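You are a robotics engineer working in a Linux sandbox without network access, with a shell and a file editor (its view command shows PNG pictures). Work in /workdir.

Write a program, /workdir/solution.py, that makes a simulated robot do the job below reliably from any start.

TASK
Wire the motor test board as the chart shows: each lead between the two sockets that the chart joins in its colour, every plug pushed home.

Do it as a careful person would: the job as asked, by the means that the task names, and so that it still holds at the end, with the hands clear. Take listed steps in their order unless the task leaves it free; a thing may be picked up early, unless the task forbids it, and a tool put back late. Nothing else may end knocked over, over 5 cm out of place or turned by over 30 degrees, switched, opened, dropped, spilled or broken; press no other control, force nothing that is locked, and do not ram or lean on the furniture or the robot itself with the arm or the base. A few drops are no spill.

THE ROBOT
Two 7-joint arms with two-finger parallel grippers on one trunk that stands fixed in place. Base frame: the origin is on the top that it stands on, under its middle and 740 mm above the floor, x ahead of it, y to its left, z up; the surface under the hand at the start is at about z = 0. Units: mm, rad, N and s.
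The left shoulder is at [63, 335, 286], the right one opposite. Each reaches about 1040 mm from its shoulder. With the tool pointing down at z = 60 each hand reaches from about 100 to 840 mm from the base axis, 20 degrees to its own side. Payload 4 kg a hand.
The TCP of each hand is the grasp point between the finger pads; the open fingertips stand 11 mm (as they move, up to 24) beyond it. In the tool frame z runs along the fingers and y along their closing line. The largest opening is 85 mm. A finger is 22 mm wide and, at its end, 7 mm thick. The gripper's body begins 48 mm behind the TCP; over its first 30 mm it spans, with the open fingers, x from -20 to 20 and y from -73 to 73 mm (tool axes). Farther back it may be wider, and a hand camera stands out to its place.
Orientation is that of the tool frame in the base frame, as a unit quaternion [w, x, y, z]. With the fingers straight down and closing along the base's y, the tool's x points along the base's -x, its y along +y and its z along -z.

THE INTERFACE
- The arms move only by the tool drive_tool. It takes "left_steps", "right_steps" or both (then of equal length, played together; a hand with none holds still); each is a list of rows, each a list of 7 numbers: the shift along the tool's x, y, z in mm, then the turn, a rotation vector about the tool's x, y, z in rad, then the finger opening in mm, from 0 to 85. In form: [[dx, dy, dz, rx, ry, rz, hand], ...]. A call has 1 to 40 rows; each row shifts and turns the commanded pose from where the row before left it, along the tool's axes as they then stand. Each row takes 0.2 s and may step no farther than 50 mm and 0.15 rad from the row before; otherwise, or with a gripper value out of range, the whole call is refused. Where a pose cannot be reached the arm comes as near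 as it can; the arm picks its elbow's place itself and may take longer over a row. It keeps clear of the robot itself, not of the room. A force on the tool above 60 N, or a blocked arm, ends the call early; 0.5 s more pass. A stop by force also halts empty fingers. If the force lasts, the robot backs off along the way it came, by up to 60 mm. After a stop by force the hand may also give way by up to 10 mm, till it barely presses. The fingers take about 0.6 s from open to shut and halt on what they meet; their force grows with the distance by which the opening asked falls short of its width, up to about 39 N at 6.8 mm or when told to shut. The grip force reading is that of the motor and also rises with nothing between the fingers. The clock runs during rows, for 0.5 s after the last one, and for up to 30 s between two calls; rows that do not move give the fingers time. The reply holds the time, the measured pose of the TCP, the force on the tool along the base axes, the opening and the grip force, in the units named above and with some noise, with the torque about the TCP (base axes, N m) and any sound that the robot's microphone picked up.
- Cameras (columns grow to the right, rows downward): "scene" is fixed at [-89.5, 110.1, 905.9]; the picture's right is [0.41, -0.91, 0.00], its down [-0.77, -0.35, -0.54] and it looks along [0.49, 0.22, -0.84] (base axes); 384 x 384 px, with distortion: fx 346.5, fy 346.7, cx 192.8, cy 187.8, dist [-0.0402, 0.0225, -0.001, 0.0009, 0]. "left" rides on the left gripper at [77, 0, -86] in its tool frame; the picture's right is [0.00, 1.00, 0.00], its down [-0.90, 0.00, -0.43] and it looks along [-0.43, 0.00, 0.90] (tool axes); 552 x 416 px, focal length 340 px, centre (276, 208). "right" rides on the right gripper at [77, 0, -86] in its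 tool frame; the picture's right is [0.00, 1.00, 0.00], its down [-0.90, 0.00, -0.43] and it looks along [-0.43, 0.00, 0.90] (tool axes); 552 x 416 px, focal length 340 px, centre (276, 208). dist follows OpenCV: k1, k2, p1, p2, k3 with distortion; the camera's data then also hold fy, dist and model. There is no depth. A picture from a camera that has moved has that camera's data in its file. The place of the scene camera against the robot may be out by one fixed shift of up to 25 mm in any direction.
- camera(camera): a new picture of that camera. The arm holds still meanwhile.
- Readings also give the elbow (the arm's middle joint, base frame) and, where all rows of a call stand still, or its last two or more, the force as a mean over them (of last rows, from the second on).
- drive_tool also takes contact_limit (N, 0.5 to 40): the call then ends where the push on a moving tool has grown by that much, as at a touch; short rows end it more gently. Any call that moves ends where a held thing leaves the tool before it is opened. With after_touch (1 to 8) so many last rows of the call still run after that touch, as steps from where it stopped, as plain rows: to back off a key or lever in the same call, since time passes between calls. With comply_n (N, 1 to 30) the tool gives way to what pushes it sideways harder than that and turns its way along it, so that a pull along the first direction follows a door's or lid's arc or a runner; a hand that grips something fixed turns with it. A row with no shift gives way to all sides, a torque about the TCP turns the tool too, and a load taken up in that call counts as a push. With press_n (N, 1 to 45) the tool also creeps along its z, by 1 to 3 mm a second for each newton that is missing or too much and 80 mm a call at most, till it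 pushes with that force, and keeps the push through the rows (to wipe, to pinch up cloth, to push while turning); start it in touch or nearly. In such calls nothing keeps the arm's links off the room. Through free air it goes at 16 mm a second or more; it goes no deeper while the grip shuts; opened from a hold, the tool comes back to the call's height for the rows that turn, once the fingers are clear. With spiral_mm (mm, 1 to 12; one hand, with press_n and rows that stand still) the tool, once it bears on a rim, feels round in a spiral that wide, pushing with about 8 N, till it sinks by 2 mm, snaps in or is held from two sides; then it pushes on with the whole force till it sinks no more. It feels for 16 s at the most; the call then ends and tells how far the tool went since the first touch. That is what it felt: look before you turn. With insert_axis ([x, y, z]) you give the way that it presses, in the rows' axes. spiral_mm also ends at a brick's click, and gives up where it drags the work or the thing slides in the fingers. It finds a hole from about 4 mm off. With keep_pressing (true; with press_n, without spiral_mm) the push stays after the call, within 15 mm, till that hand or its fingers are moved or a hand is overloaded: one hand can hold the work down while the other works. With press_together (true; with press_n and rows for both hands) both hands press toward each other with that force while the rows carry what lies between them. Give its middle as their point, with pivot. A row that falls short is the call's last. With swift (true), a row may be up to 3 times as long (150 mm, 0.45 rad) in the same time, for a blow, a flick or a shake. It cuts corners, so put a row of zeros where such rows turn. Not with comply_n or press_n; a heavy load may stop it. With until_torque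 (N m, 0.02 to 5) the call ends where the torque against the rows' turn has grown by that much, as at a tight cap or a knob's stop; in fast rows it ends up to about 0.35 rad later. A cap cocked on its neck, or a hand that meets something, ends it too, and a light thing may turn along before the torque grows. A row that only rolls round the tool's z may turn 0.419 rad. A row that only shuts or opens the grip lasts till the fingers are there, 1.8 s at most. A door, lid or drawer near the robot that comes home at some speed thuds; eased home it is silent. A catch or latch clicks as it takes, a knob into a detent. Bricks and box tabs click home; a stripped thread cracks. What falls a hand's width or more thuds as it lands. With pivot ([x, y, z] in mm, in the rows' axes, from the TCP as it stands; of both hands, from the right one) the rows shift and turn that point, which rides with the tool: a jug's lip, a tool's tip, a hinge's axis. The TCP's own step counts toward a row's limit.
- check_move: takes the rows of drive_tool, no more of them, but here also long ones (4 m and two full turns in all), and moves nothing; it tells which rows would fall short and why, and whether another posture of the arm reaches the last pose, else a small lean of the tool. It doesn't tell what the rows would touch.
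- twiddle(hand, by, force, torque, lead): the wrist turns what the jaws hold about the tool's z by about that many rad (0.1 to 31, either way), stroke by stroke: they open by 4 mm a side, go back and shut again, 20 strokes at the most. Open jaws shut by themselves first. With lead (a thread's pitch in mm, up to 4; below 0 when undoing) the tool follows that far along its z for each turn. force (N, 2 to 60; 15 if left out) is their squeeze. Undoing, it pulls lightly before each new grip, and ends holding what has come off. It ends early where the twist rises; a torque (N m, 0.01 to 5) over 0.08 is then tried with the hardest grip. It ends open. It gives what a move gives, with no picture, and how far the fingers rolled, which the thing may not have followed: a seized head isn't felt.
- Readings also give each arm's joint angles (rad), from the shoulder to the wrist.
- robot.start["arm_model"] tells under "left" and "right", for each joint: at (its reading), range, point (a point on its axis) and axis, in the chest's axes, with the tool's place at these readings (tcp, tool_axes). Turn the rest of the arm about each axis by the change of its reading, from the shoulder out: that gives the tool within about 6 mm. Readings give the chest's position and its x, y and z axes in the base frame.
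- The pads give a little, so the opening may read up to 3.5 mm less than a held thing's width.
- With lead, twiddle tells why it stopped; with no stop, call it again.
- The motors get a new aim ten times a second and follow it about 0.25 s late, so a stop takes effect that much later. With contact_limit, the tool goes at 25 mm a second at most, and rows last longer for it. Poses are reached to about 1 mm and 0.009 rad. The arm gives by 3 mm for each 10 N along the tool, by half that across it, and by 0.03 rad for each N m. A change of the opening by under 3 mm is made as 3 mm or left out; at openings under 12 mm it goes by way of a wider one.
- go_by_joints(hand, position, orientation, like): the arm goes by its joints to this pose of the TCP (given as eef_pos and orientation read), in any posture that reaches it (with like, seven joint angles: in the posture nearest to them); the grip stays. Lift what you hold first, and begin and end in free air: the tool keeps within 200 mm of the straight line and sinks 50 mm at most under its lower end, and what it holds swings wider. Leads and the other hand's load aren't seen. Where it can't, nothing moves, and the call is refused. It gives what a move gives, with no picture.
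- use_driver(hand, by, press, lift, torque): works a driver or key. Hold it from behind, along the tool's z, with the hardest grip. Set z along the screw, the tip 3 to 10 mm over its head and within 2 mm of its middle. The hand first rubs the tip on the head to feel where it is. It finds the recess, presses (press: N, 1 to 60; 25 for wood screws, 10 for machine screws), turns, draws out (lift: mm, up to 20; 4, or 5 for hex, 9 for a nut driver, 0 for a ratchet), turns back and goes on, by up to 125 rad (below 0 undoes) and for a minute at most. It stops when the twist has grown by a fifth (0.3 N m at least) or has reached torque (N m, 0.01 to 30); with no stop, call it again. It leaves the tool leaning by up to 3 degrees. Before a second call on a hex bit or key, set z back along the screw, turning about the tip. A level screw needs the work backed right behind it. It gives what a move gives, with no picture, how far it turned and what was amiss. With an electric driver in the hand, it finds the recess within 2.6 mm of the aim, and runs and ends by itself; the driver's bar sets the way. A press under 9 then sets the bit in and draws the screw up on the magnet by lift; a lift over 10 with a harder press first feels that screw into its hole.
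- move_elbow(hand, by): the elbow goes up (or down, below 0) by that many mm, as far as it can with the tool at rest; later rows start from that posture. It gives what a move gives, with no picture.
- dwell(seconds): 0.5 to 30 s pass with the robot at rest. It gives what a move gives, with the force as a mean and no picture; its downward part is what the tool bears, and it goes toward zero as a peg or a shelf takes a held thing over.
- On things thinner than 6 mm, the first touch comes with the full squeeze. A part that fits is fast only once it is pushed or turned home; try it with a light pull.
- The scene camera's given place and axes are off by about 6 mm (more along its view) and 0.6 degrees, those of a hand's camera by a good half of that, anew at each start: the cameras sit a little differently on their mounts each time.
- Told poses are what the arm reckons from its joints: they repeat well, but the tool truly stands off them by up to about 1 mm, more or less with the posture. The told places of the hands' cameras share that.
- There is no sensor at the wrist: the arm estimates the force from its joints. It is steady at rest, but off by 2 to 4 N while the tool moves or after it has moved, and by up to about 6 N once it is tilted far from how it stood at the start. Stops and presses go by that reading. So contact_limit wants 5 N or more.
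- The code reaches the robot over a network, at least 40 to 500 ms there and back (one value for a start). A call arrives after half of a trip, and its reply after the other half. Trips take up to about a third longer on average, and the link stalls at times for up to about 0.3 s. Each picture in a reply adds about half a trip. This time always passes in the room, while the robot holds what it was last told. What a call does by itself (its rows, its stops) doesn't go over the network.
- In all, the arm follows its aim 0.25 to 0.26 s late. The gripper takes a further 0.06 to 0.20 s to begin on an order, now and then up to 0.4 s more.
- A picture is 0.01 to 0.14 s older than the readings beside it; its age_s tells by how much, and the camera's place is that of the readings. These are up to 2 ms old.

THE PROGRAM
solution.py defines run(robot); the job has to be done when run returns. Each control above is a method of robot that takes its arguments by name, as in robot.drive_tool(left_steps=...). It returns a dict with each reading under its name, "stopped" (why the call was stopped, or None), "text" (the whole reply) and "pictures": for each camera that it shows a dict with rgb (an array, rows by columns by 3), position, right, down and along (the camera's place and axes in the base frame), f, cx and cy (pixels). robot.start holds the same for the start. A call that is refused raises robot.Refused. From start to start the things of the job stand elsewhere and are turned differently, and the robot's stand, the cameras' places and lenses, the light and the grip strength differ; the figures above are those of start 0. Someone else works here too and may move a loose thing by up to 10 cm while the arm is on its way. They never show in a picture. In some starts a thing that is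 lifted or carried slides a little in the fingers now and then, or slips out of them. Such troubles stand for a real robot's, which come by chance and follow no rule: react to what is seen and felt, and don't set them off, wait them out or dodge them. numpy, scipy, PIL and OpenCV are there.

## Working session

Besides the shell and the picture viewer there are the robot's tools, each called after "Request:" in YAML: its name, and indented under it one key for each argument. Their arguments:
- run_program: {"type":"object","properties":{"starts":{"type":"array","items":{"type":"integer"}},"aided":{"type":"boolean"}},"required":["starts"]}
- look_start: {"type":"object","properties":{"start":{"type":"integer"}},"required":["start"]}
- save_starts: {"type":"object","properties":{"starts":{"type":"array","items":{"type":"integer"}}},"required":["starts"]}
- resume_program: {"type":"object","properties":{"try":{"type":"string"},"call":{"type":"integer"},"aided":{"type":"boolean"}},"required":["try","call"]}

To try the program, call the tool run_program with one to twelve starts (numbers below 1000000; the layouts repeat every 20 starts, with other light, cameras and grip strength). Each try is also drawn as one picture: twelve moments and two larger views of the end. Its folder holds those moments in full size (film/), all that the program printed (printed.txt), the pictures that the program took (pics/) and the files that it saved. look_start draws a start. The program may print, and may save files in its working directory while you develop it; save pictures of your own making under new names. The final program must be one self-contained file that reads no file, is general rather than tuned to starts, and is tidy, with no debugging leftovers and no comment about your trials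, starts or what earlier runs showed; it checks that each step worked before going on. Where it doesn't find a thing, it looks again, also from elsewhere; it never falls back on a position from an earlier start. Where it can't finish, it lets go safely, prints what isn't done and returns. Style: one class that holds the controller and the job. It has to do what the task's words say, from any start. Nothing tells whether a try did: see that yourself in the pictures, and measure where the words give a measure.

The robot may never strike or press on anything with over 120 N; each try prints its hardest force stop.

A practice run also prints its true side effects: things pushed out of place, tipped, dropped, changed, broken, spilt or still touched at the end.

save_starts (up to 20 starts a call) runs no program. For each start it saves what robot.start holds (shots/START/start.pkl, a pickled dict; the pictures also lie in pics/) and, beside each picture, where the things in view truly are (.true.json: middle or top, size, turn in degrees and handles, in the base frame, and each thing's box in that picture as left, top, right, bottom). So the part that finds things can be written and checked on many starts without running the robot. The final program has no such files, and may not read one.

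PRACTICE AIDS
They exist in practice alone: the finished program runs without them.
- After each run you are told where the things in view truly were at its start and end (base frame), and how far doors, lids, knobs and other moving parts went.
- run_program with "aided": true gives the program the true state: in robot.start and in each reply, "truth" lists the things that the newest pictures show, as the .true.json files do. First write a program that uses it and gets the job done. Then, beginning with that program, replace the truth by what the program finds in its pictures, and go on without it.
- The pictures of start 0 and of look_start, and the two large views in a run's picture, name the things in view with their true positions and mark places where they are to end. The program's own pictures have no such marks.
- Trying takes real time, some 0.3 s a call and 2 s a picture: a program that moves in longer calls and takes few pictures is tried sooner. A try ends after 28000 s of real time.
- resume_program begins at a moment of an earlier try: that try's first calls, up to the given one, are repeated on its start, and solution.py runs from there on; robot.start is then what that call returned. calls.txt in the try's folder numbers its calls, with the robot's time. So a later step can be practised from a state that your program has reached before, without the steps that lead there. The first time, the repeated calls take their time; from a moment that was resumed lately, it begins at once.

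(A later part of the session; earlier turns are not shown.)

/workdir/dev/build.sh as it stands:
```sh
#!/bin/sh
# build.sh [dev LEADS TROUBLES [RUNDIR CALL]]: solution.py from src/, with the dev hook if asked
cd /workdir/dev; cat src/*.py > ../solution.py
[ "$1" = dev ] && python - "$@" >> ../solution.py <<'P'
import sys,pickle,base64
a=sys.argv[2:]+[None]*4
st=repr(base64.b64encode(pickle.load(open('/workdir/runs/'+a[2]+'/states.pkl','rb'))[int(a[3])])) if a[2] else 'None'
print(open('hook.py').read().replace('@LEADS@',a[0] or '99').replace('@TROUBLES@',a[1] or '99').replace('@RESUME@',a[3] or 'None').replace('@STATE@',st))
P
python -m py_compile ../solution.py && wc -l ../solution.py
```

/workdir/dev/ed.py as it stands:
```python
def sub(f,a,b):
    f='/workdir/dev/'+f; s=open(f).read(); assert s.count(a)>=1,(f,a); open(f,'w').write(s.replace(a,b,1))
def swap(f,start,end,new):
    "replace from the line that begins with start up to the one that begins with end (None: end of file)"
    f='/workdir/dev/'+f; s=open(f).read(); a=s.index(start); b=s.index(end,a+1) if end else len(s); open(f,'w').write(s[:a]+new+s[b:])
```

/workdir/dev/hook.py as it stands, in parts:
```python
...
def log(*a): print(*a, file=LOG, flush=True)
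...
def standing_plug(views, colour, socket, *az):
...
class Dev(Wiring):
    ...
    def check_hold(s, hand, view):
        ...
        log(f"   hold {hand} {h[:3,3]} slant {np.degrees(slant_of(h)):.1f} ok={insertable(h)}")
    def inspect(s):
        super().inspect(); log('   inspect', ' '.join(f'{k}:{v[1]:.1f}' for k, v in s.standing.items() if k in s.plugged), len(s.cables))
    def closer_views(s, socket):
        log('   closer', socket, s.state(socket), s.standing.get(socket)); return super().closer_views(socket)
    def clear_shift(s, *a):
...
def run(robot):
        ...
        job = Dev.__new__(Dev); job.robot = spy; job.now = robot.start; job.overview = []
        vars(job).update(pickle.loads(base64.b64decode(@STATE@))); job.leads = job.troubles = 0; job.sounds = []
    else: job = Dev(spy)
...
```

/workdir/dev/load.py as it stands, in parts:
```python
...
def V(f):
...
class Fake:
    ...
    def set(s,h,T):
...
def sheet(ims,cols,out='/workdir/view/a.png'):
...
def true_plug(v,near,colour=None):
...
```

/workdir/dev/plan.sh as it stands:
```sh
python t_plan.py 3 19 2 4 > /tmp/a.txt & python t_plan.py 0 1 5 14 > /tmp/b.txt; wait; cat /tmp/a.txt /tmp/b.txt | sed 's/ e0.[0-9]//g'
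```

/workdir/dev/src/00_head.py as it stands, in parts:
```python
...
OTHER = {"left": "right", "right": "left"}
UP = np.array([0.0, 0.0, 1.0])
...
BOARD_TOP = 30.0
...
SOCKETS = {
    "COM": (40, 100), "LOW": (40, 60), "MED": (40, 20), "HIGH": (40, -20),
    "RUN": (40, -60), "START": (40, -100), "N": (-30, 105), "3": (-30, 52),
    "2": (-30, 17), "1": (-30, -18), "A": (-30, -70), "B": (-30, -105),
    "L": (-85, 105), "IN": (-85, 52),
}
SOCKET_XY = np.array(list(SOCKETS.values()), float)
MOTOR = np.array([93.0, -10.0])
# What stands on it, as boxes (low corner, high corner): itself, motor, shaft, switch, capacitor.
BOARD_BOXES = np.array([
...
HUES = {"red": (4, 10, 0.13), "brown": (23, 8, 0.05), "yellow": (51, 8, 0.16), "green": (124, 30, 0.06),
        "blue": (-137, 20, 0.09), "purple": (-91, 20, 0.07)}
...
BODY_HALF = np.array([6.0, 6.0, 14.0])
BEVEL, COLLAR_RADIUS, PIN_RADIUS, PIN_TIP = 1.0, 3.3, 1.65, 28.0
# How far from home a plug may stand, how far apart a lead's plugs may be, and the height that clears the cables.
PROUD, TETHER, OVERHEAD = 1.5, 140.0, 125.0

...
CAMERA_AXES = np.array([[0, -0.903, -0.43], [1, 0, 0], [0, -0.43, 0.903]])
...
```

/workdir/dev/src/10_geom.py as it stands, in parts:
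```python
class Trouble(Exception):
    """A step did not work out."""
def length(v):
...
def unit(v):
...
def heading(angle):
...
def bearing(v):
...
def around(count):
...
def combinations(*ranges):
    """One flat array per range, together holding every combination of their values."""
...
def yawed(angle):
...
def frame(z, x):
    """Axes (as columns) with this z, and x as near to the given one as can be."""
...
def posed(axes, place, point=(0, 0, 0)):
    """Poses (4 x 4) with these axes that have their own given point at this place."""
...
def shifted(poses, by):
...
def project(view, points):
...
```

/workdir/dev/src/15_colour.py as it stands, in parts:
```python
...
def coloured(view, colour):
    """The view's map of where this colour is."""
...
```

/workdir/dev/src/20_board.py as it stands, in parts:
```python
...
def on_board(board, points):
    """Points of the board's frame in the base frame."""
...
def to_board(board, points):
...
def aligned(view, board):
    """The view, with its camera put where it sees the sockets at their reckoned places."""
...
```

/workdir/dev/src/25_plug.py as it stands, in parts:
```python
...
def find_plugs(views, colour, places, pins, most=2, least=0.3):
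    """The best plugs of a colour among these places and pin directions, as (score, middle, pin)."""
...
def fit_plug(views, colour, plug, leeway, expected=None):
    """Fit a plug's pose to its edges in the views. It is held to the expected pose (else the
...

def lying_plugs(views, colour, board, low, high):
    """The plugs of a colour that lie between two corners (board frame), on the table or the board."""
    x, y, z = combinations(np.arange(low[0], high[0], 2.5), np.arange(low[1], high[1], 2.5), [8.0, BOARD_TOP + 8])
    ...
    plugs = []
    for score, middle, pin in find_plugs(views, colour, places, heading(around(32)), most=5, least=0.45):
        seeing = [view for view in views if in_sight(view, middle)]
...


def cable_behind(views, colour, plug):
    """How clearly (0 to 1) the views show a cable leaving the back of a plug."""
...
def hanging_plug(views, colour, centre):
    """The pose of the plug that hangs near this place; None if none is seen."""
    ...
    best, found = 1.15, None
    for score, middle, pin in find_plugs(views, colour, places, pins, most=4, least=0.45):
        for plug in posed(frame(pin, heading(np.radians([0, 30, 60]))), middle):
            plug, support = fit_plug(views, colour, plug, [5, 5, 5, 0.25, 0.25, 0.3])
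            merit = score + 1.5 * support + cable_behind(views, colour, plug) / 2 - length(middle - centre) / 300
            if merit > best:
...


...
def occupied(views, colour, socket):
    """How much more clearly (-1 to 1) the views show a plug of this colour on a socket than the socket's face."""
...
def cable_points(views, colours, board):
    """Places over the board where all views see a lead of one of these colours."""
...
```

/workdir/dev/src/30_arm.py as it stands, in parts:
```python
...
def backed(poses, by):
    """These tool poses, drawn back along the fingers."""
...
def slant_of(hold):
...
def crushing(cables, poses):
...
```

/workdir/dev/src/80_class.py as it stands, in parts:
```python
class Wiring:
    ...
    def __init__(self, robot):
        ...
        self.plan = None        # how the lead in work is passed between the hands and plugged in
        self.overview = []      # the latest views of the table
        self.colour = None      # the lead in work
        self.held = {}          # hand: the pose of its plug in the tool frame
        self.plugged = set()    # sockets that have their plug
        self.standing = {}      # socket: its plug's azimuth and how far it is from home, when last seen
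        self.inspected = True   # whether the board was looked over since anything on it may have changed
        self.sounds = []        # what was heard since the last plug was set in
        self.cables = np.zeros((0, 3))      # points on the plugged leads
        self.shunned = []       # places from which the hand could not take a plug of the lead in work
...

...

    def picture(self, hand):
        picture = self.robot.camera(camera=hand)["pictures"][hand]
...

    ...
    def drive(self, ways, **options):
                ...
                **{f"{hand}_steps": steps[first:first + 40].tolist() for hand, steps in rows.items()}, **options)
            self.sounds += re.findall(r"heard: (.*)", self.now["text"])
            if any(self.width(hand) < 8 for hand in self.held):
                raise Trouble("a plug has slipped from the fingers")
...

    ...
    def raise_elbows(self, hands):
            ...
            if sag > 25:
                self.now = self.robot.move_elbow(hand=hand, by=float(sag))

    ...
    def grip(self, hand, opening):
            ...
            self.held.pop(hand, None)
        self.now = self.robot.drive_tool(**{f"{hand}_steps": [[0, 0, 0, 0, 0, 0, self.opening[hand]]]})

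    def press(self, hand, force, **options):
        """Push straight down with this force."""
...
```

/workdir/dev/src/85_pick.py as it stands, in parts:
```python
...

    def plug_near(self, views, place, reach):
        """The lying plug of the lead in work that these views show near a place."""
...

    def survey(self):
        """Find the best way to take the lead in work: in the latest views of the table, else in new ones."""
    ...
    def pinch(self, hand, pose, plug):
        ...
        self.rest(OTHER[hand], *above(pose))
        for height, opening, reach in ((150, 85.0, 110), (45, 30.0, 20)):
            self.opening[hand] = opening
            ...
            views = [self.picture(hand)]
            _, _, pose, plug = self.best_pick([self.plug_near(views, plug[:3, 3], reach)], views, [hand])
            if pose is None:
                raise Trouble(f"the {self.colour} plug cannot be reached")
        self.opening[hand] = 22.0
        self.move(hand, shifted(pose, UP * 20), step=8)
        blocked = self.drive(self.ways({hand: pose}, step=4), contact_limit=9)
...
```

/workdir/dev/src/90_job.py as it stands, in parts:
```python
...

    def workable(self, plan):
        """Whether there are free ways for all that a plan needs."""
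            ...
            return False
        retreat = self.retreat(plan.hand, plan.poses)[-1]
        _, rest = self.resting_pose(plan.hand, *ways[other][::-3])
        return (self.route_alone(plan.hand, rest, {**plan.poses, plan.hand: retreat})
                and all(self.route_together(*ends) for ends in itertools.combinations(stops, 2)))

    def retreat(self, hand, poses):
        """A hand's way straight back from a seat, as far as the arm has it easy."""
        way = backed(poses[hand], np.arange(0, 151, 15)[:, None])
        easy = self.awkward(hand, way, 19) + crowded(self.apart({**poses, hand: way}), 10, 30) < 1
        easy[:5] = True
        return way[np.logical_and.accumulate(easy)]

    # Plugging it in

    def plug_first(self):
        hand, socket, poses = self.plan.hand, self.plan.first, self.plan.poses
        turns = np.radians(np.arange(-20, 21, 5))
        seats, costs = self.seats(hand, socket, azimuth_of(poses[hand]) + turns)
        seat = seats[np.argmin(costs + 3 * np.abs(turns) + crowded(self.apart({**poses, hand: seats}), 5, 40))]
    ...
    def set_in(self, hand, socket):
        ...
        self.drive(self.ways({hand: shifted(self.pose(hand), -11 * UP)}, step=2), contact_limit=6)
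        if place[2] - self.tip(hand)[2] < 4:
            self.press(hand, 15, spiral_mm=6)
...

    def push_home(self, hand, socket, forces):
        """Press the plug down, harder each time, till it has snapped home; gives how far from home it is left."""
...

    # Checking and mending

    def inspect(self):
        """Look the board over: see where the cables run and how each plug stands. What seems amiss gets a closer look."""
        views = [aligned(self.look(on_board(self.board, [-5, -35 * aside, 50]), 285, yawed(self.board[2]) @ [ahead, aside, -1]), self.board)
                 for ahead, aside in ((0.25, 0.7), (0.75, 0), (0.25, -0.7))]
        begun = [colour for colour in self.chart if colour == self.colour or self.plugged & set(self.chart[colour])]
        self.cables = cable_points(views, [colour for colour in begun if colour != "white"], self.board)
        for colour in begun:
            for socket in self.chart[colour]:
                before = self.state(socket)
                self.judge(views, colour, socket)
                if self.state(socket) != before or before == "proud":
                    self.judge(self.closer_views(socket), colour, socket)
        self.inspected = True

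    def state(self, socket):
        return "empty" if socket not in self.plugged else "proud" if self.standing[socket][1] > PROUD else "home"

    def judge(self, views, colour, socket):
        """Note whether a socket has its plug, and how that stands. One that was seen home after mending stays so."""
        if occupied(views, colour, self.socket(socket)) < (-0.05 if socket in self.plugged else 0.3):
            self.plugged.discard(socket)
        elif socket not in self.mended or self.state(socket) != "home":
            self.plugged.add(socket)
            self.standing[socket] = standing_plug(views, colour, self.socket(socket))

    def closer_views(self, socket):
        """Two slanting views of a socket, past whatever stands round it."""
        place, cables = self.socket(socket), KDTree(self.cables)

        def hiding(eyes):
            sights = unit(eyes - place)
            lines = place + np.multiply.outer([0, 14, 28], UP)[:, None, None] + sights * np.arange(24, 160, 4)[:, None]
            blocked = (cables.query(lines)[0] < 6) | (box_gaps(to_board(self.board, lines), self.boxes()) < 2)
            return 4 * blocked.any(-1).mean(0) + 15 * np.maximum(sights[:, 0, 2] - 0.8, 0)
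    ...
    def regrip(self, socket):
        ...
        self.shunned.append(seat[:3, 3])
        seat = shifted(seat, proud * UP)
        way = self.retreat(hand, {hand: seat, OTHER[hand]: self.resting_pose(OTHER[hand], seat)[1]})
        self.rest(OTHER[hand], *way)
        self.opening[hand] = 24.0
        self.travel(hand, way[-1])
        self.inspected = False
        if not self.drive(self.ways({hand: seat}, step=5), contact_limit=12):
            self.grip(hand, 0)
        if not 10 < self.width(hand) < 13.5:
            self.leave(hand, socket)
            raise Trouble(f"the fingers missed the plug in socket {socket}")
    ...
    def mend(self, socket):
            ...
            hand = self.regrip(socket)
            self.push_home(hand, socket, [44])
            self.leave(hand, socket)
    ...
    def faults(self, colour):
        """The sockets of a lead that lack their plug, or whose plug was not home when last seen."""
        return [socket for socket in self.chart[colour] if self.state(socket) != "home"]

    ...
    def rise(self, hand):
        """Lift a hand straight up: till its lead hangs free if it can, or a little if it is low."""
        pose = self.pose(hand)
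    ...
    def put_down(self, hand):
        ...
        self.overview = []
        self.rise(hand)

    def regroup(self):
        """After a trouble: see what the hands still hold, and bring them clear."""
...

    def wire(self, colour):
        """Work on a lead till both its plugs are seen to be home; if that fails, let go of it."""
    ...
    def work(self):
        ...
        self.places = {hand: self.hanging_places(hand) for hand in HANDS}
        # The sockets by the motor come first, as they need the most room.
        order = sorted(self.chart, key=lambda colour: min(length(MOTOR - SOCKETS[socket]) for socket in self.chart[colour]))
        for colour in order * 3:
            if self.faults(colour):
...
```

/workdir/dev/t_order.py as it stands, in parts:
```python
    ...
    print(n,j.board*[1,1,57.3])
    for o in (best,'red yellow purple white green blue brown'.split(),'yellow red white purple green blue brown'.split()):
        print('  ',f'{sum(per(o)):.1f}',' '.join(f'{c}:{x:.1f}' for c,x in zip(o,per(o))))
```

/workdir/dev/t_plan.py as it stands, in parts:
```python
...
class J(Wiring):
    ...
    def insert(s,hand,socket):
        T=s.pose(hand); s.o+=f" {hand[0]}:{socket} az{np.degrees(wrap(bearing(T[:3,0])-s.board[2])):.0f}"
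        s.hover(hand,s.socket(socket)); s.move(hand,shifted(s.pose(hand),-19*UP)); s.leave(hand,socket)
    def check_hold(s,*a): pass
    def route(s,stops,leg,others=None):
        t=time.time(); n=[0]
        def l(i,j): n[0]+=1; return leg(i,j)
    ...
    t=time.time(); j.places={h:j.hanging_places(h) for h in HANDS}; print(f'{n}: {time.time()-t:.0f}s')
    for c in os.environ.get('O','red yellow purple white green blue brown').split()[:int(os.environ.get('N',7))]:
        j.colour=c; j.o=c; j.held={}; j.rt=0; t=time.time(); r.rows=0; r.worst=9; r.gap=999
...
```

```bash
cd /workdir/dev; export OMP_NUM_THREADS=1; cat > /tmp/e.py <<'E'
import sys; sys.path.insert(0,'/workdir/dev')
from ed import *
J='src/90_job.py'; C='src/80_class.py'
sub('src/00_head.py','MOTOR = np.array([93.0, -10.0])\n','')
sub('src/00_head.py','''# How far from home a plug may stand, how far apart a lead's plugs may be, and the height that clears the cables.
PROUD, TETHER, OVERHEAD = 1.5, 140.0, 125.0''','''# How far from home a plug may seem to stand, how far apart a lead's plugs may be, and the height that clears the cables.
PROUD, TETHER, OVERHEAD = 1.8, 140.0, 125.0''')
sub(C,'''        self.standing = {}''','''        self.home = set()       # those of them whose plug is home
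        self.standing = {}''')
sub(C,'''        self.sounds = []        # what was heard since the last plug was set in\n''','''        self.snapped = False    # whether the plug in work was heard to snap home, and not to come out again\n''')
sub(C,'''            self.sounds += re.findall(r"heard: (.*)", self.now["text"])\n''','''            self.listen()\n''')
sub(C,'''    def picture(self, hand):''','''    def listen(self):
        for sound in re.findall("snap|pop", " ".join(re.findall("heard: .*", self.now["text"]))):
            self.snapped = sound == "snap"

    def picture(self, hand):''')
sub(C,'''[[0, 0, 0, 0, 0, 0, self.opening[hand]]]})\n''','''[[0, 0, 0, 0, 0, 0, self.opening[hand]]]})\n        self.listen()\n''')
sub(C,'by=float(sag))','by=float(min(sag, 400)))')
sub(J,'retreat = self.retreat(plan.hand, plan.poses)[-1]\n','retreat = self.retreat(plan.hand, plan.poses)[-1]\n')
sub(J,'{**plan.poses, plan.hand: retreat})','{**plan.poses, **retreat})')
swap(J,'    def retreat','    # Plugging it in','''    def retreat(self, hand, poses):
        """The stops on a hand's way out from among the leads: back along the fingers and then up,
        as far as the arm has it easy."""
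        stops = [poses[hand]]
        for way, least in ((-poses[hand][:3, 2], 5), (UP, 1)):
            line = shifted(stops[-1], np.outer(np.arange(0, 151, 15), way))
            costs = self.awkward(hand, line, 19) + crowded(self.apart({**poses, hand: line}), 10, 30)
            easy = (costs < 1.2) & (line[:, 2, 3] < 195)
            easy[:least] = True
            stops.append(line[np.logical_and.accumulate(easy)][-1])
        return [{hand: stop} for stop in stops]

''')
sub(J,'        self.sounds = []\n','        self.snapped = False\n')
sub(J,'[2] < 4:','[2] < 2:')
swap(J,'    def push_home','    # Checking and mending','''    def push_home(self, hand, socket):
        """Press the plug down till it snaps home: each time harder, and giving way to what holds it from the side."""
        for force in (26, 35, 44):
            self.press(hand, force)
            if self.snapped:
                return
            felt = self.tip(hand)[2] - BOARD_TOP + PIN_TIP - BODY_HALF[2]
            if (felt + self.see_plug(hand, socket)[1]) / 2 > 10:
                raise Trouble(f"the {self.colour} plug has not found socket {socket}")
            give = np.clip(0.13 * np.array(self.now[f"{hand}_force"]) * [1, 1, 0], -2, 2)
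            self.drive(self.ways({hand: shifted(self.pose(hand), give)}))

    def insert(self, hand, socket):
        """Set the plug into the socket beside it, push it home and let go."""
        self.raise_elbows([hand])
        self.set_in(hand, socket)
        self.push_home(hand, socket)
        self.leave(hand, socket)

    def leave(self, hand, socket):
        """Let go of a plug in its socket, and see whether it stays home."""
        self.grip(hand, 19)
        self.plugged.add(socket)
        self.inspected = False
        self.standing[socket] = self.see_plug(hand, socket, np.arange(-36, 37, 6))
        if self.standing[socket][1] < PROUD and (self.snapped or socket in self.mended):
            self.home.add(socket)
        self.withdraw(hand)

    def withdraw(self, hand):
        """Draw the open fingers out from among the leads, feeling for a pull. Slip sideways from a lead that is caught."""
        middle = backed(self.pose(hand), 40)
        for side, limit in ((0, 15), (-1, 15), (1, 15), (-1, 25), (1, 25), (-1, 40), (1, 40)):
            aside = middle @ posed(yawed(0.4 * side), side * np.array([0, 45, 0]))
            if side and self.hindrance({hand: aside}) < 100:
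                self.drive(self.ways({hand: aside}, step=5), contact_limit=limit)
            if not self.drive(self.ways_through(self.retreat(hand, self.poses()), step=10), contact_limit=limit):
                return
        raise Trouble(f"a lead is caught on the {hand} hand")

''')
swap(J,'    def inspect','    def closer_views','''    def inspect(self):
        """Look the board over: see where the cables run and how each plug stands. What seems amiss gets a closer look."""
        views = [aligned(self.look(on_board(self.board, [-5, -35 * aside, 50]), 285, yawed(self.board[2]) @ [ahead, aside, -1]), self.board)
                 for ahead, aside in ((0.25, 0.7), (0.75, 0), (0.25, -0.7))]
        begun = [colour for colour in self.chart if colour == self.colour or self.plugged & set(self.chart[colour])]
        self.cables = cable_points(views, set(begun) & set(HUES), self.board)
        if "white" in begun:        # It cannot be told from the board.
            self.cables = np.vstack([self.cables, arch(*map(self.socket, self.chart["white"]))])
        for colour in begun:
            for socket in self.chart[colour]:
                seen = self.sighted(views, colour, socket)
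                if not (socket in self.home and seen[1] < PROUD if seen else socket not in self.plugged):
                    self.judge(colour, socket)
        self.inspected = True

    def sighted(self, views, colour, socket):
        """Which way the plug in a socket faces in these views, and how far it is from home; None if there is none."""
        if occupied(views, colour, self.socket(socket)) > (-0.05 if socket in self.plugged else 0.3):
            return standing_plug(views, colour, self.socket(socket))
        return None

    def judge(self, colour, socket):
        """Look closely whether a socket has its plug, and whether that is still home."""
        seen = self.sighted(self.closer_views(socket), colour, socket)
        if seen:
            self.plugged.add(socket)
            self.standing[socket] = seen
        else:
            self.plugged.discard(socket)
        if not seen or seen[1] > PROUD * (1 + self.mended.count(socket)):
            self.home.discard(socket)

''')
swap(J,'''        seat = shifted(seat, proud * UP)''','''        if not 10 < self.width''','''        seat = shifted(seat, proud * UP)
        stops = self.retreat(hand, {hand: seat, OTHER[hand]: self.resting_pose(OTHER[hand], seat)[1]})
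        self.rest(OTHER[hand], *(stop[hand] for stop in stops))
        self.opening[hand] = 24.0
        self.travel(hand, stops[2][hand])
        self.home.discard(socket)
        self.inspected = self.snapped = False
        if not self.drive(self.ways_through([self.poses([hand]), stops[1], stops[0]], step=5), contact_limit=12):
            self.grip(hand, 0)
''')
sub(J,'self.push_home(hand, socket, [44])','self.push_home(hand, socket)')
sub(J,'''        """The sockets of a lead that lack their plug, or whose plug was not home when last seen."""
        return [socket for socket in self.chart[colour] if self.state(socket) != "home"]''','''        return [socket for socket in self.chart[colour] if socket not in self.home]''')
sub(J,'''        self.overview = []
        self.rise(hand)
''','''        self.overview = []
        self.withdraw(hand)
''')
sub(J,'''            self.rise(hand)

    def attempt''','''            if hand in self.held:
                self.rise(hand)
            elif self.pose(hand)[2, 3] < 150:
                self.withdraw(hand)

    def attempt''')
sub(J,'"""Lift a hand straight up: till its lead hangs free if it can, or a little if it is low."""','"""Lift a plug straight up: till its lead hangs free if it can, or a little if it is low."""')
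swap(J,'        # The sockets by the motor','        for colour in order * 3','''        # From the middle of the board outwards, so that the hands need not reach over leads that are in.
        order = sorted(self.chart, key=lambda colour: sum(length(SOCKETS[socket]) for socket in self.chart[colour]))
''')
sub('hook.py',"log('   closer', socket, s.state(socket), s.standing.get(socket))","log('   closer', socket, 'home' if socket in s.home else 'proud' if socket in s.plugged else 'empty', s.standing.get(socket))")
sub('hook.py',"job.sounds = []","job.snapped = False; vars(job).setdefault('home', set(job.plugged))")
sub('t_plan.py',"'red yellow purple white green blue brown'","'yellow red white purple green blue brown'")
sub('t_plan.py',"    def check_hold(s,*a): pass","    def check_hold(s,*a): pass\n    def see_plug(s,*a): return 0,0\n    def withdraw(s,h): super().withdraw(h); s.o+=f' z{s.pose(h)[2,3]:.0f}'")
E
python /tmp/e.py; sed -i 's/^            for ahead, aside in ((0.1, 0.7).*$//' t_plan.py; (python t_plan.py 0 2 3 14 > /tmp/o1.txt 2>&1 &  python t_plan.py 4 5 1 19 > /tmp/o2.txt 2>&1; wait); cat /tmp/o1.txt /tmp/o2.txt
```

```text
0: 8s
  yellow l32 r49 r:2 az-45 z188 l32 l:MED az115 z188 c4.4 rows293 ease0.24 3s/1
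Traceback (most recent call last):
  File "/workdir/dev/t_plan.py", line 48, in <module>
    while not j.plugged>=set(CH[c]): j.advance()
                                     ~~~~~~~~~^^
  File "/workdir/solution.py", line 1789, in advance
    for hand in sorted(HANDS, key=lambda hand: hand in self.held):
        ^^^^^^^^^^^^^^
  File "/workdir/solution.py", line 1673, in inspect
  File "/workdir/solution.py", line 400, in aligned
    """The view, with its camera put where it sees the sockets at their reckoned places."""
                                ^^^^^^^^^^
TypeError: vars() argument must have __dict__ attribute
4: 9s
  yellow l49 r49 l:2 az60 z188 r49 r:MED az120 z188 c5.2 rows299 ease0.05 4s/1
Traceback (most recent call last):
  File "/workdir/dev/t_plan.py", line 48, in <module>
    while not j.plugged>=set(CH[c]): j.advance()
                                     ~~~~~~~~~^^
  File "/workdir/solution.py", line 1789, in advance
    for hand in sorted(HANDS, key=lambda hand: hand in self.held):
        ^^^^^^^^^^^^^^
  File "/workdir/solution.py", line 1673, in inspect
  File "/workdir/solution.py", line 400, in aligned
    """The view, with its camera put where it sees the sockets at their reckoned places."""
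                                ^^^^^^^^^^
TypeError: vars() argument must have __dict__ attribute
```

```bash
cd /workdir/dev; export OMP_NUM_THREADS=1; python - <<'E'
import sys; sys.path.insert(0,'/workdir/dev')
from ed import *
sub('t_plan.py',"    def check_hold(s,*a): pass","    def check_hold(s,*a): pass\n    def inspect(s): s.inspected=True")
sub('t_plan.py',"""s.o+=f" {h[0]}{np.degrees(np.arccos(-(s.pose(h)[:3,:3]@CAMERA_AXES@unit([0,-.15,1]))[2])):.0f}\"""","pass")
sub('t_plan.py',"""            s.hover""" if 0 else "s.hover(hand,s.socket(socket)); s.move(hand,shifted(s.pose(hand),-19*UP));","s.hover(hand,s.socket(socket)); s.move(hand,shifted(s.pose(hand),-19*UP)); s.o+=f' k{crushing(s.cables,s.pose(hand)):.1f}';")
E
(python t_plan.py 0 2 3 14 > /tmp/o1.txt 2>&1 &  python t_plan.py 4 5 1 19 > /tmp/o2.txt 2>&1; wait); cat /tmp/o1.txt /tmp/o2.txt
```

```text
0: 8s
  yellow r:2 az-45 k0.0 z188 l:MED az115 k0.0 z188 c4.4 rows293 ease0.24 3s/1
  red r:HIGH az-135 k0.0 z188 l:3 az105 k0.0 z188 c5.5 rows293 ease0.11 4s/1
  white r:1 az-45 k0.1 z188 l:LOW az95 k0.0 z188 c3.2 rows278 ease0.18 5s/2
  purple r:B az-25 k0.0 z188 l:RUN az-95 k0.0 z188 c4.6 rows290 ease0.19 6s/2
  green l:A az105 k0.2 z188 r:START az-35 k0.0 z188 c2.9 rows277 ease0.24 5s/1
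  blue r:N az-65 k0.5 z188 l:COM az95 k0.0 z188 c4.5 rows292 ease0.06 7s/3
  brown r:IN az-45 k0.5 z188 l:L az105 k0.0 z188 c3.4 rows302 ease0.18 9s/3
2: 7s
  yellow r:2 az25 k0.0 z188 l:MED az115 k0.0 z188 c4.8 rows260 ease0.11 3s/0
  red r:HIGH az-125 k0.0 z182 l:3 az85 k0.0 z188 c5.9 rows250 ease0.10 4s/1
  white r:1 az-35 k0.2 z188 l:LOW az85 k0.0 z188 c3.7 rows267 ease0.14 5s/1
  purple r:B az-15 k0.0 z188 l:RUN az-95 k0.0 z191 c4.8 rows316 ease0.18 6s/3
  green l:A az85 k0.3 z188 r:START az-35 k0.0 z188 c3.5 rows278 ease0.18 6s/3
  blue l:N az135 k0.0 z188 r:COM az-15 k0.0 z187 c3.1 rows325 ease0.18 10s/5
  brown r:IN az-25 k0.5 z188 l:L az125 k0.0 z188 c3.4 rows338 ease0.06 11s/6
3: 8s
  yellow l:2 az50 k0.0 z188 r:MED az120 k0.0 z188 c5.2 rows355 ease0.01 4s/2
  red NONE0 TROUBLE no free way for the right hand travel<pick c9.2 rows17 ease0.50 2s/1
  white r:1 az-40 k0.0 z188 l:LOW az70 k0.0 z188 c2.7 rows269 ease0.09 4s/1
  purple l:B az70 k0.3 z188 r:RUN az-70 k0.0 z188 c5.1 rows253 ease0.18 5s/1
  green l:A az70 k2.5 z188 r:START az-50 k0.0 z188 c5.7 rows262 ease0.19 5s/1
  blue r:N az-70 k0.0 z188 l:COM az50 k0.0 z188 c3.4 rows332 ease0.06 11s/5
  brown r:IN az-30 k0.0 z188 l:L az10 k0.0 z188 c4.1 rows332 ease0.09 11s/6
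14: 7s
  yellow r:2 az-55 k0.0 z188 l:MED az125 k0.0 z188 c4.3 rows296 ease0.11 3s/1
  red r:HIGH az-125 k0.0 z188 l:3 az115 k0.0 z188 c6.9 rows385 ease0.02 4s/2
  white r:1 az-45 k0.1 z188 l:LOW az95 k0.0 z188 c3.0 rows309 ease0.07 5s/2
  purple r:B az-25 k0.0 z188 l:RUN az-85 k0.0 z188 c5.0 rows313 ease0.04 6s/2
  green l:A az105 k0.0 z188 r:START az-35 k0.0 z188 c2.8 rows265 ease0.15 5s/1
  blue l:COM az155 k0.0 z188 r:N az-65 k0.3 z188 c6.1 rows291 ease0.01 7s/2
  brown r:IN az-55 k0.2 z188 l:L az125 k0.0 z188 c3.6 rows282 ease0.08 12s/6
4: 9s
  yellow l:2 az60 k0.0 z188 r:MED az120 k0.0 z188 c5.2 rows299 ease0.05 4s/1
  red l:HIGH az-180 k0.9 z182 r:3 az90 k0.0 z188 c8.5 rows371 ease0.19 6s/4
  white r:1 az-50 k0.0 z188 l:LOW az70 k0.0 z188 c2.6 rows295 ease0.12 7s/3
  purple l:B az70 k0.3 z188 r:RUN az-80 k0.0 z188 c4.3 rows320 ease0.15 8s/4
  green l:A az70 k0.3 z188 r:START az-50 k0.0 z188 c3.2 rows248 ease0.04 5s/1
  blue l:N az60 k0.0 z188 r:COM az20 k0.0 z182 c3.2 rows246 ease0.03 7s/1
  brown l:IN az70 k0.2 z188 r:L az80 k0.0 z188 c4.3 rows329 ease0.08 9s/3
5: 8s
  yellow l:2 az60 k0.0 z188 r:MED az120 k0.0 z188 c5.0 rows323 ease0.14 3s/1
  red l:HIGH az-150 k0.2 z188 r:3 az100 k0.0 z188 c6.5 rows344 ease0.01 5s/2
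  white r:1 az-70 k0.0 z188 l:LOW az80 k0.0 z188 c2.1 rows310 ease0.18 7s/4
  purple l:B az70 k0.3 z188 r:RUN az-80 k0.0 z188 c4.1 rows260 ease0.10 5s/1
  green l:A az80 k0.3 z188 r:START az-40 k0.0 z188 c3.0 rows271 ease0.13 6s/1
  blue r:N az-70 k0.0 z188 l:COM az50 k0.0 z188 c3.1 rows290 ease0.18 7s/2
  brown l:L az30 k0.0 z188 r:IN az-40 k0.2 z188 c4.3 rows305 ease0.18 11s/5
1: 7s
  yellow r:2 az-35 k0.0 z188 l:MED az115 k0.0 z188 c5.0 rows267 ease0.14 3s/1
  red r:HIGH az-125 k0.0 z188 l:3 az115 k0.0 z188 c6.9 rows357 ease0.12 6s/4
  white r:1 az-35 k1.1 z188 l:LOW az85 k0.0 z188 c4.3 rows252 ease0.18 4s/1
  purple r:B az-25 k0.0 z188 l:RUN az-95 k0.0 z188 c4.8 rows281 ease0.08 5s/1
  green l:A az95 k0.2 z188 r:START az-35 k0.0 z188 c3.2 rows258 ease0.15 5s/1
  blue l:N az145 k0.0 z188 r:COM az-15 k0.0 z187 c3.3 rows221 ease0.14 6s/1
  brown r:IN az-25 k0.3 z188 l:L az125 k0.0 z188 c3.2 rows237 ease0.25 7s/1
19: 7s
  yellow r:2 az-55 k0.0 z188 l:MED az125 k0.0 z188 c4.0 rows360 ease0.22 4s/2
  red r:HIGH az-125 k0.0 z188 l:3 az95 k0.0 z188 c6.6 rows386 ease0.13 4s/2
  white r:1 az-45 k0.1 z188 l:LOW az95 k0.0 z188 c2.9 rows298 ease0.01 5s/2
  purple r:B az-35 k0.0 z188 l:RUN az-95 k0.0 z188 c4.4 rows345 ease0.01 9s/5
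  green l:A az145 k0.0 z188 r:START az-35 k0.0 z188 c2.9 rows272 ease0.23 6s/1
  blue r:N az-65 k0.3 z188 l:COM az105 k0.0 z188 c5.2 rows317 ease0.00 10s/5
  brown r:IN az-55 k0.5 z188 l:L az125 k0.0 z188 c3.4 rows299 ease0.12 10s/4
```

```bash
cd /workdir/dev; export OMP_NUM_THREADS=1; cat > /tmp/e.py <<'E'
import sys; sys.path.insert(0,'/workdir/dev')
from ed import *
P='src/85_pick.py'
sub('src/25_plug.py','''def lying_plugs(views, colour, board, low, high):
    """The plugs of a colour that lie between two corners (board frame), on the table or the board."""''','''def lying_plugs(views, colour, board, low, high, bearings=around(32)):
    """The plugs of a colour that lie between two corners (board frame), on the table or the board."""''')
sub('src/25_plug.py','heading(around(32)), most=5','heading(bearings), most=5')
swap(P,'    def plug_near','    def survey','''    def plug_near(self, views, plug, reach, turn):
        """The lying plug of the lead in work that these views show near where it was seen, turned this much at most."""
        middle = to_board(self.board, plug[:3, 3])[:2]
        plugs = lying_plugs(views, self.colour, self.board, middle - reach, middle + reach,
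                            bearing(plug[:3, 2]) + np.arange(-turn, turn, 0.19))
        if not plugs:
            raise Trouble(f"the {self.colour} plug is not where it was seen")
        return max(plugs, key=lambda seen: seen.merit - length(seen.pose[:3, 3] - plug[:3, 3]) / 400)

''')
sub(P,'for height, opening, reach in ((150, 85.0, 110), (45, 30.0, 20)):','for height, opening, reach, turn in ((150, 85.0, 110, np.pi), (45, 30.0, 20, 0.38)):')
sub(P,'self.plug_near(views, plug[:3, 3], reach)','self.plug_near(views, plug, reach, turn)')
sub(P,'''        self.opening[hand] = 22.0
''','''        self.travel(hand, shifted(pose, UP * 45))
        self.opening[hand] = 22.0
''')
E
python /tmp/e.py; cd ../runs; f(){ awk -v a=$2 -v b=$3 '{n=$1; if($1=="==")n=$2; if(n+0>0)c=n+0; if(c>=a&&c<=b)print}' $1/log.txt | grep -v "board shift\|travel<watch" | cut -c1-170; }; f 016_start11 305 350
```

```text
305 t=693  grip<take r=1 | [368.  -76.  250.6] F[-1.1 -0.2  1.6] w12.0
306 pic v0306_take_r
   check_hold sup0.33 at [369.4 -62.4 234.9] pin [  0.4   5.6 -57. ] ERR [-0.6 -0.1 -0.1] tilt 6/2
   hold right [-0.9 -0.2 20.8] slant 33.0 ok=True
307 t=695  take<attempt l=5 r=5 | [372.2  10.3 319.8] F[-2.7 -2.9  1. ] w12.0 | [ 371.4 -130.5  319.7] F[-1.4 -1.4  0. ] w12.0
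== 307 advance white held=['left', 'right'] plugged=['2', '3', 'B', 'HIGH', 'MED', 'RUN']
308 t=697  carry<hand_over l=2 r=2 | [411.7   8.7 319.7] F[-1.7 -3.5  0.6] w12.0 | [ 412.1 -129.9  320. ] F[-0.2 -1.1  1.2] w12.0
309 t=698  hand_over<attempt l=3 r=3 | [411.5   5.2 254.7] F[-2.6 -2.8 -1. ] w12.0 | [410.9 -97.2 376.5] F[-2.6 -0.1  1. ] w12.0
310 t=700  grip<hand_over l=1 | [411.6   5.1 255.1] F[-2.6 -1.9 -0.4] w85.2
311 t=702  hand_over<attempt l=4 | [412.1  37.9 293.5] F[-1.5 -4.1 -1.7] w85.2
== 311 advance white held=['right'] plugged=['2', '3', 'B', 'HIGH', 'MED', 'RUN']
313 pic v0313_watch_l
315 pic v0315_watch_l
   hang [-40.8  48.6 -12.4] sup0.00 at [370.9 -11.3 197.6] pin [-16.8 -42.1 -35. ] ERR [-41.   31.5 -10.2] tilt 52/14
317 pic v0317_watch_l
   hang [-41.6  47.5 -13.2] sup0.00 at [370.2 -12.5 196.8] pin [-16.  -42.8 -34.6] ERR [-41.7  33.3 -10. ] tilt 53/15
318 t=714  close_in<take l=8 | [388.3  35.1 199.3] F[-2.6 -4.4  0. ] w85.2
319 pic v0319_close_in_l
   close_in sup0.24 at [370.2 -13.3 196.7] pin [-16.1 -43.  -34.2] ERR [-41.6  32.4 -10.1] tilt 53/15
320 t=716  close_in<take l=4 | [376.2   7.2 197.3] F[-0.4 -3.1 -0.7] w85.2
321 pic v0321_close_in_l
   close_in sup0.01 at [370.2 -13.4 196.5] pin [-15.8 -43.1 -34.3] ERR [-41.6  32.3 -10.3] tilt 53/15
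322 t=718  grip<take l=1 | [376.3   7.5 197.3] F[-0.5 -3.2 -0.9] w0.0
323 t=720  grip<take l=1 | [376.3   7.6 197.2] F[-0.5 -3.2 -0.7] w85.2
!! TROUBLE the fingers missed the hanging white plug
== 323 advance white held=['right'] plugged=['2', '3', 'B', 'HIGH', 'MED', 'RUN']
325 pic v0325_watch_l
327 pic v0327_watch_l
   hang [-41.4  50.8 -11.2] sup0.00 at [370.3  -9.1 198.8] pin [-19.8 -41.1 -34.7] ERR [-41.7  36.7  -8. ] tilt 53/15
329 pic v0329_watch_l
   hang [-58.3  20.7 -36.8] sup0.00 at [353.4 -39.2 173.2] pin [ -7.6 -43.9 -36.1] ERR [-58.    6.5 -33.7] tilt 51/15
331 pic v0331_watch_l
   hang [-58.3  20.3 -36.9] sup0.00 at [353.5 -39.7 173.1] pin [ -7.5 -44.4 -35.5] ERR [-57.9   6.  -33.7] tilt 52/15
332 t=739  close_in<take l=7 | [368.3   7.9 177.9] F[-3.8 -4.1 -0.2] w85.2
333 pic v0333_close_in_l
   close_in sup0.21 at [353.7 -37.7 174.8] pin [ -5.5 -44.7 -35.5] ERR [-57.5   8.  -32.1] tilt 52/15
334 t=741  close_in<take l=3 | [361.  -17.4 176.2] F[-2.8 -2.8 -0.8] w85.2
335 pic v0335_close_in_l
   close_in sup0.02 at [352.7 -37.  174.7] pin [ -5.3 -44.7 -35.4] ERR [-58.5   8.6 -32.2] tilt 52/15
336 t=743  grip<take l=1 | [361.  -17.5 176. ] F[-2.8 -2.7 -0.7] w0.0
337 t=745  grip<take l=1 | [361.  -17.5 175.9] F[-2.6 -2.7 -0.9] w85.2
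!! TROUBLE the fingers missed the hanging white plug
== 337 advance white held=['right'] plugged=['2', '3', 'B', 'HIGH', 'MED', 'RUN']
339 pic v0339_watch_l
341 pic v0341_watch_l
   hang [-35.8  53.5  -8.5] sup0.00 at [376.   -6.5 201.5] pin [-22.5 -41.5 -32.4] ERR [-36.2  39.4  -5.2] tilt 56/15
343 pic v0343_watch_l
   hang [-58.4  19.4 -37.8] sup0.00 at [353.4 -40.6 172.2] pin [ -8.4 -44.1 -35.7] ERR [-58.1   5.1 -34.6] tilt 52/15
345 pic v0345_watch_l
   hang [-41.4  50.2 -11.6] sup0.00 at [370.4  -9.8 198.4] pin [-19.9 -41.8 -33.7] ERR [-41.7  36.   -8.4] tilt 54/15
347 pic v0347_watch_l
   hang [-41.5  48.2 -13.3] sup0.00 at [370.2 -11.7 196.7] pin [-16.3 -42.8 -34.5] ERR [-41.6  34.  -10.1] tilt 53/15
349 pic v0349_watch_l
   hang [-41.6  48.3 -13.5] sup0.00 at [370.2 -11.7 196.5] pin [-16.  -43.1 -34.2] ERR [-41.6  34.1 -10.3] tilt 53/15
350 t=771  close_in<take l=7 | [387.3  36.1 200.2] F[-2.7 -3.  -2. ] w85.2
```

```bash
cd /workdir/dev; export OMP_NUM_THREADS=1; cat > /tmp/v.py <<'E'
import sys; sys.path.insert(0,'/workdir/dev')
from load import *
vs=[V('/workdir/runs/016_start11/'+f+'.pkl') for f in ('v0315_watch_l','v0317_watch_l')]
c=vs[0].plan.hang['left'][0]; t=true_plug(vs[0],c); ims=[];ms=[]
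for v in vs:
    im=v.rgb.astype(np.uint8)[...,::-1].copy()
    for p,col in ((np.array(t['centre']),(0,255,0)),(np.array([370.2,-12.5,196.8]),(0,0,255))): cv2.circle(im,tuple(project(v,p).astype(int).tolist()),4,col,1)
    ims.append(im); ms.append(np.repeat((coloured(v,'white')*255).astype(np.uint8)[...,None],3,2))
sheet(ims+ms,2)
span = np.arange(-84, 85, 4)
places = c + np.column_stack(combinations(span, span, np.arange(-52, 61, 4)))
tilt, way = combinations(np.radians([15, 30, 45]), around(10))
pins = np.vstack([-UP, heading(way) * np.sin(tilt)[:, None] - UP * np.cos(tilt)[:, None]])
for s,m,p in find_plugs(vs,'white',places,pins,most=8,least=.3):
    P,sup=max((fit_plug(vs,'white',q,[5,5,5,.25,.25,.3]) for q in posed(frame(p,heading(np.radians([0,30,60]))),m)),key=lambda r:r[1])
    print(f'{s:.2f} sup{sup:.2f} cab{cable_behind(vs,"white",P):.2f}',m-t['centre'],p)
near=places[length(places-t['centre'])<8]
print(find_plugs(vs,'white',near,pins,most=1,least=0.1))
E
python /tmp/v.py
```

```text
0.77 sup0.36 cab0.92 [-39.24  37.05  -8.  ] [-0.22 -0.67 -0.71]
0.69 sup0.17 cab0.05 [-83.24 -26.95  44.  ] [-0.21 -0.15 -0.97]
0.67 sup0.34 cab0.69 [-59.24   5.05 -36.  ] [-0.22 -0.67 -0.71]
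0.64 sup0.16 cab0.15 [-67.24  -2.95  52.  ] [-0.4  -0.29 -0.87]
0.62 sup0.24 cab0.64 [-27.24  49.05 -40.  ] [-0.22 -0.67 -0.71]
0.60 sup0.30 cab0.65 [-15.24 -10.95 -48.  ] [ 0.4  -0.29 -0.87]
0.59 sup0.43 cab0.99 [ 0.76 -6.95 -4.  ] [-0.08 -0.25 -0.97]
0.58 sup0.23 cab0.68 [-79.24  69.05 -48.  ] [-0.57 -0.42 -0.71]
[(np.float64(0.5276283025741577), array([411.76, -47.95, 202.  ]), array([ 0.22, -0.67, -0.71]))]
```

View /workdir/view/a.png

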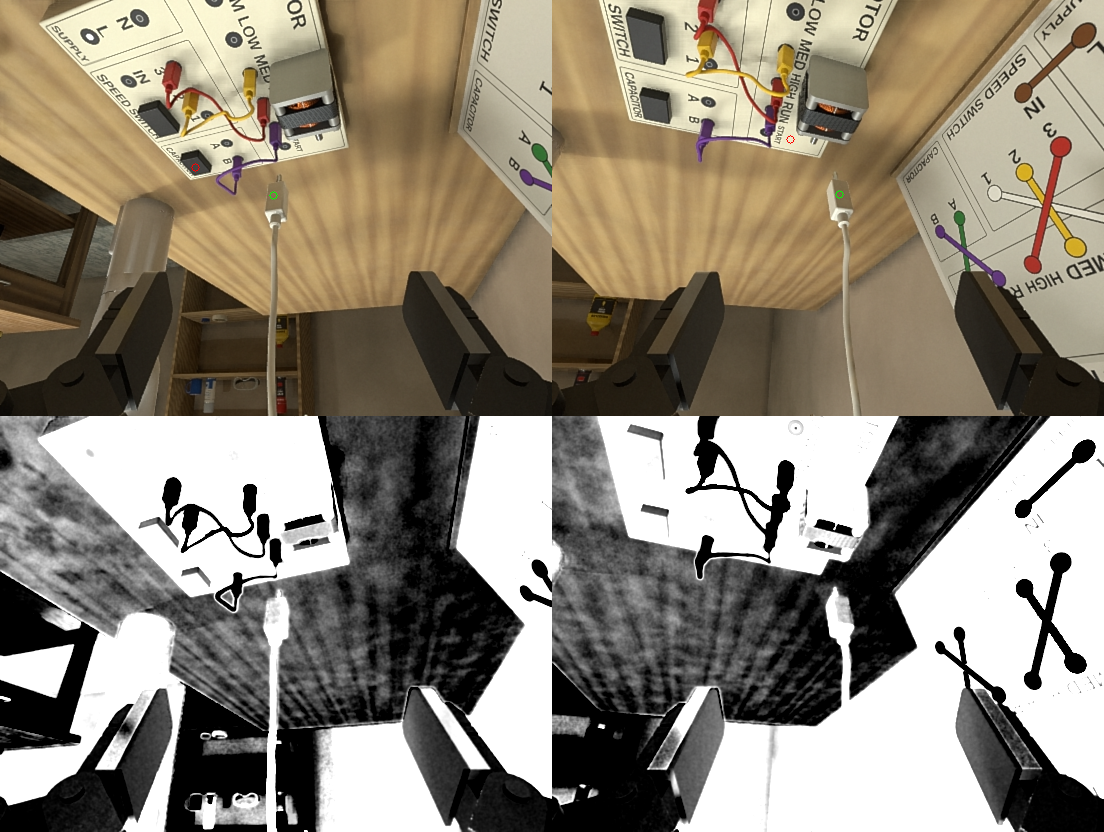

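```bash
cd /workdir/dev; export OMP_NUM_THREADS=1; cat t_hang.py; cat > /tmp/s.py <<'E'
import sys; sys.path.insert(0,'/workdir/dev')
from load import *
R=[]
for d in sorted(glob.glob('/workdir/runs/01[56]_start*')):
    fs=sorted(glob.glob(d+'/v*_watch_*.pkl')); ns=[int(os.path.basename(f)[1:5]) for f in fs]
    for i,f in enumerate(fs):
        if i+1<len(fs) and ns[i+1]-ns[i]<=3: continue
        v=V(f); c,az=v.plan.hang[v.hand]; t=true_plug(v,c)
        if t is None: continue
        flat=slant_of(v.held[OTHER[v.hand]])>1
        R.append((flat,*(yawed(-az)@(t['centre']-c)),t.get('tilt',0)))
R=np.array(R,float)
for k in (1,0):
    r=R[R[:,0]==k,1:]; print('flat' if k else 'upright',len(r)); print(np.percentile(r,[0,3,15,50,85,97,100],0).T)
E
python /tmp/s.py
```

```text
from t_fit import *
import collections
ims=[]; S=collections.defaultdict(list)
for run in RUNS:
  vs=recal(run,'watch','take')
  for i,(a,b) in enumerate(zip(vs,vs[1:])):
    if not ('watch' in a.name and 'watch' in b.name and a.hand==b.hand) or os.environ.get('C',a.colour)!=a.colour: continue
    last='take' in vs[min(i+2,len(vs)-1)].name
    if not last and not os.environ.get('ALL'): continue
    cen=a.plan.hang[a.hand][0]; t=true_plug(b,cen); t0=time.time()
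    span=np.arange(-84,85,4); places=cen+np.column_stack(combinations(span,span,np.arange(-52,61,4)))
    tilt,way=combinations(np.radians([15,30,45]),around(10)); pins=np.vstack([-UP,heading(way)*np.sin(tilt)[:,None]-UP*np.cos(tilt)[:,None]])
    f=find_plugs([a,b],a.colour,places,pins,most=2,least=0)
    F=hanging_plug([a,b],a.colour,cen)
    o=f"{b.call}{a.colour[:3]} "+'/'.join(f'{x[0]:.2f}' for x in f)
    if F is None: o+=' NONE'
    elif t: o+=f" e{length(F[:3,3]+3*F[:3,2]-t['centre']):.1f} t{np.degrees(np.arccos(-F[2,2])):.0f}/{t['tilt']}"
    print(o,end=' | ',flush=True)
    if os.environ.get('C') and f: ims+=[crop(v,a.colour,posed(frame(f[0][2],np.eye(3)[0]),f[0][1]) if F is None else F,40,150,text=str(b.call)) for v in (a,b)]
  print(f'{time.time()-t0:.1f}s')
if ims: sheet(ims,8)
flat 55
[[-6.07 -3.68  0.42  1.98  3.26  4.68  5.3 ]
 [-2.79 -1.76 -1.13 -0.25  0.6   1.58  1.64]
 [-9.   -5.76  2.    3.   17.   22.76 25.  ]
 [ 1.    1.    1.    2.    2.    2.    2.  ]]
upright 66
[[-30.21   7.25   8.55  10.12  11.61  12.16  14.38]
 [-18.48  -3.1   -1.43  -0.25   0.76   1.55   2.22]
 [ -8.    -7.    -6.    -4.    -3.    -2.    -2.  ]
 [  0.     1.     1.     3.    15.    30.    34.  ]]
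```

```bash
cd /workdir/dev; export OMP_NUM_THREADS=1; cat > /tmp/e.py <<'E'
import sys; sys.path.insert(0,'/workdir/dev')
from ed import *
P='src/25_plug.py'
sub(P,'''    span = np.arange(-84, 85, 4)
    places = centre + np.column_stack(combinations(span, span, np.arange(-52, 61, 4)))
    tilt, way = combinations(np.radians([15, 30, 45]), around(10))''','''    span = np.arange(-45, 46, 3)
    places = centre + np.column_stack(combinations(span, span, np.arange(-24, 43, 3)))
    tilt, way = combinations(np.radians([15, 32]), around(10))''')
sub(P,'most=4, least=0.45):\n        for plug in posed','most=5, least=0.4):\n        for plug in posed')
sub(P,'- length(middle - centre) / 300','- length(middle - centre) / 200')
J='src/90_job.py'
swap(J,'    def wire','    def work','''    def let_go(self):
        for hand in list(self.held):
            if not self.attempt(self.put_down, hand):
                self.grip(hand, 30)

    def wire(self, colour):
        """Work on a lead till both its plugs are seen to be home. Where a step keeps failing, let go and begin anew."""
        self.colour, self.shunned = colour, []
        failures = 0
        for _ in range(32):
            if failures == 7 or self.inspected and not self.faults(colour):
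                break
            failures = 0 if self.attempt(self.advance) else failures + 1
            if failures == 3:
                self.let_go()
        self.let_go()

''')
E
python /tmp/e.py; cat > t_hang.py <<'E'
from load import *
for run in sys.argv[1:]:
    fs=sorted(glob.glob(f'/workdir/runs/{run}/v*_watch_*.pkl')); ns=[int(os.path.basename(f)[1:5]) for f in fs]; o=[]
    for i in range(1,len(fs)):
        if (i+1<len(fs) and ns[i+1]-ns[i]<=3) or ns[i]-ns[i-1]>3: continue
        a,b=V(fs[i-1]),V(fs[i]); c=b.plan.hang[b.hand][0]; t=true_plug(b,c); t0=time.time(); F=hanging_plug([a,b],b.colour,c)
        e='NONE' if F is None else '?' if not t else f"{length(F[:3,3]+3*F[:3,2]-t['centre']):.1f}"
        if F is not None and t and abs(np.degrees(np.arccos(-F[2,2]))-t['tilt'])>6: e+=f"(t{np.degrees(np.arccos(-F[2,2])):.0f}/{t['tilt']})"
        o.append((b.colour[0] if b.colour=='white' else '')+e)
    print(run,*o,f'{time.time()-t0:.1f}s' if o else '')
E
(python t_hang.py 016_start{11,5,6,9,20} 015_start{3,7} > /tmp/o1.txt 2>&1 &  python t_hang.py 016_start{22,24,27} 015_start{15,16} > /tmp/o2.txt 2>&1; wait); cat /tmp/o1.txt /tmp/o2.txt
```

```text
016_start11 0.8 1.0 1.7 1.2 1.7 ? w1.2 w2.2 w2.0 w2.1 w1.4 w0.9 w1.3 w1.4 w1.2 w0.5 0.5s
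016_start5 1.4 1.3 1.4 1.3 ? ? w1.4 w1.2 ? ? 0.5 1.5 0.9 1.0 0.4s
016_start6 1.0 1.6 0.7 0.3 1.2 ? ? w2.0 w0.6 1.5 ? 1.2 0.6 0.6 0.8 0.4s
016_start9 2.2 1.3 2.8 2.4 ? ? w0.5 w2.3 ? ? 2.4 1.1 2.1 2.3 0.4s
016_start20 1.6 0.4 0.6 1.9 ? ? w1.1 w3.2 ? ? 0.8 1.6 0.6 0.8 0.3s
015_start3 2.1 0.4 0.8 1.3 1.7 ? ? w1.1 w0.9 ? ? 0.6 4.0 1.8 0.9 0.4s
015_start7 0.9 2.4 1.4 0.3 ? ? 0.4s
016_start22 0.9 0.9 1.3 1.3 ? ? w0.4 w0.6 ? ? 0.7 0.5 1.0 0.9 0.3s
016_start24 1.0 0.7 1.1 4.9 1.5 ? ? w0.5 w1.9 1.3 ? 0.9 1.0 1.0 0.6 0.3s
016_start27 1.6 0.6 0.7 1.1 1.1 ? ? w0.6 w0.4 ? ? 0.6 1.2 2.7 0.8 ? 0.3s
015_start15 1.6 0.4 0.8 5.8 1.6 ? ? ? 0.3s
015_start16 1.2 0.7 0.5 0.6 0.8 ? ? w1.1 w0.7 ? ? 1.1 0.4 1.0 0.4 0.3s
```

```bash
cd /workdir/dev; ./build.sh dev 99 10; df -h /workdir | tail -1; du -sh ../runs
```

```text
2003 ../solution.py
/dev/vda        252G  5.2G   76G   7% /
3.6G	../runs
```

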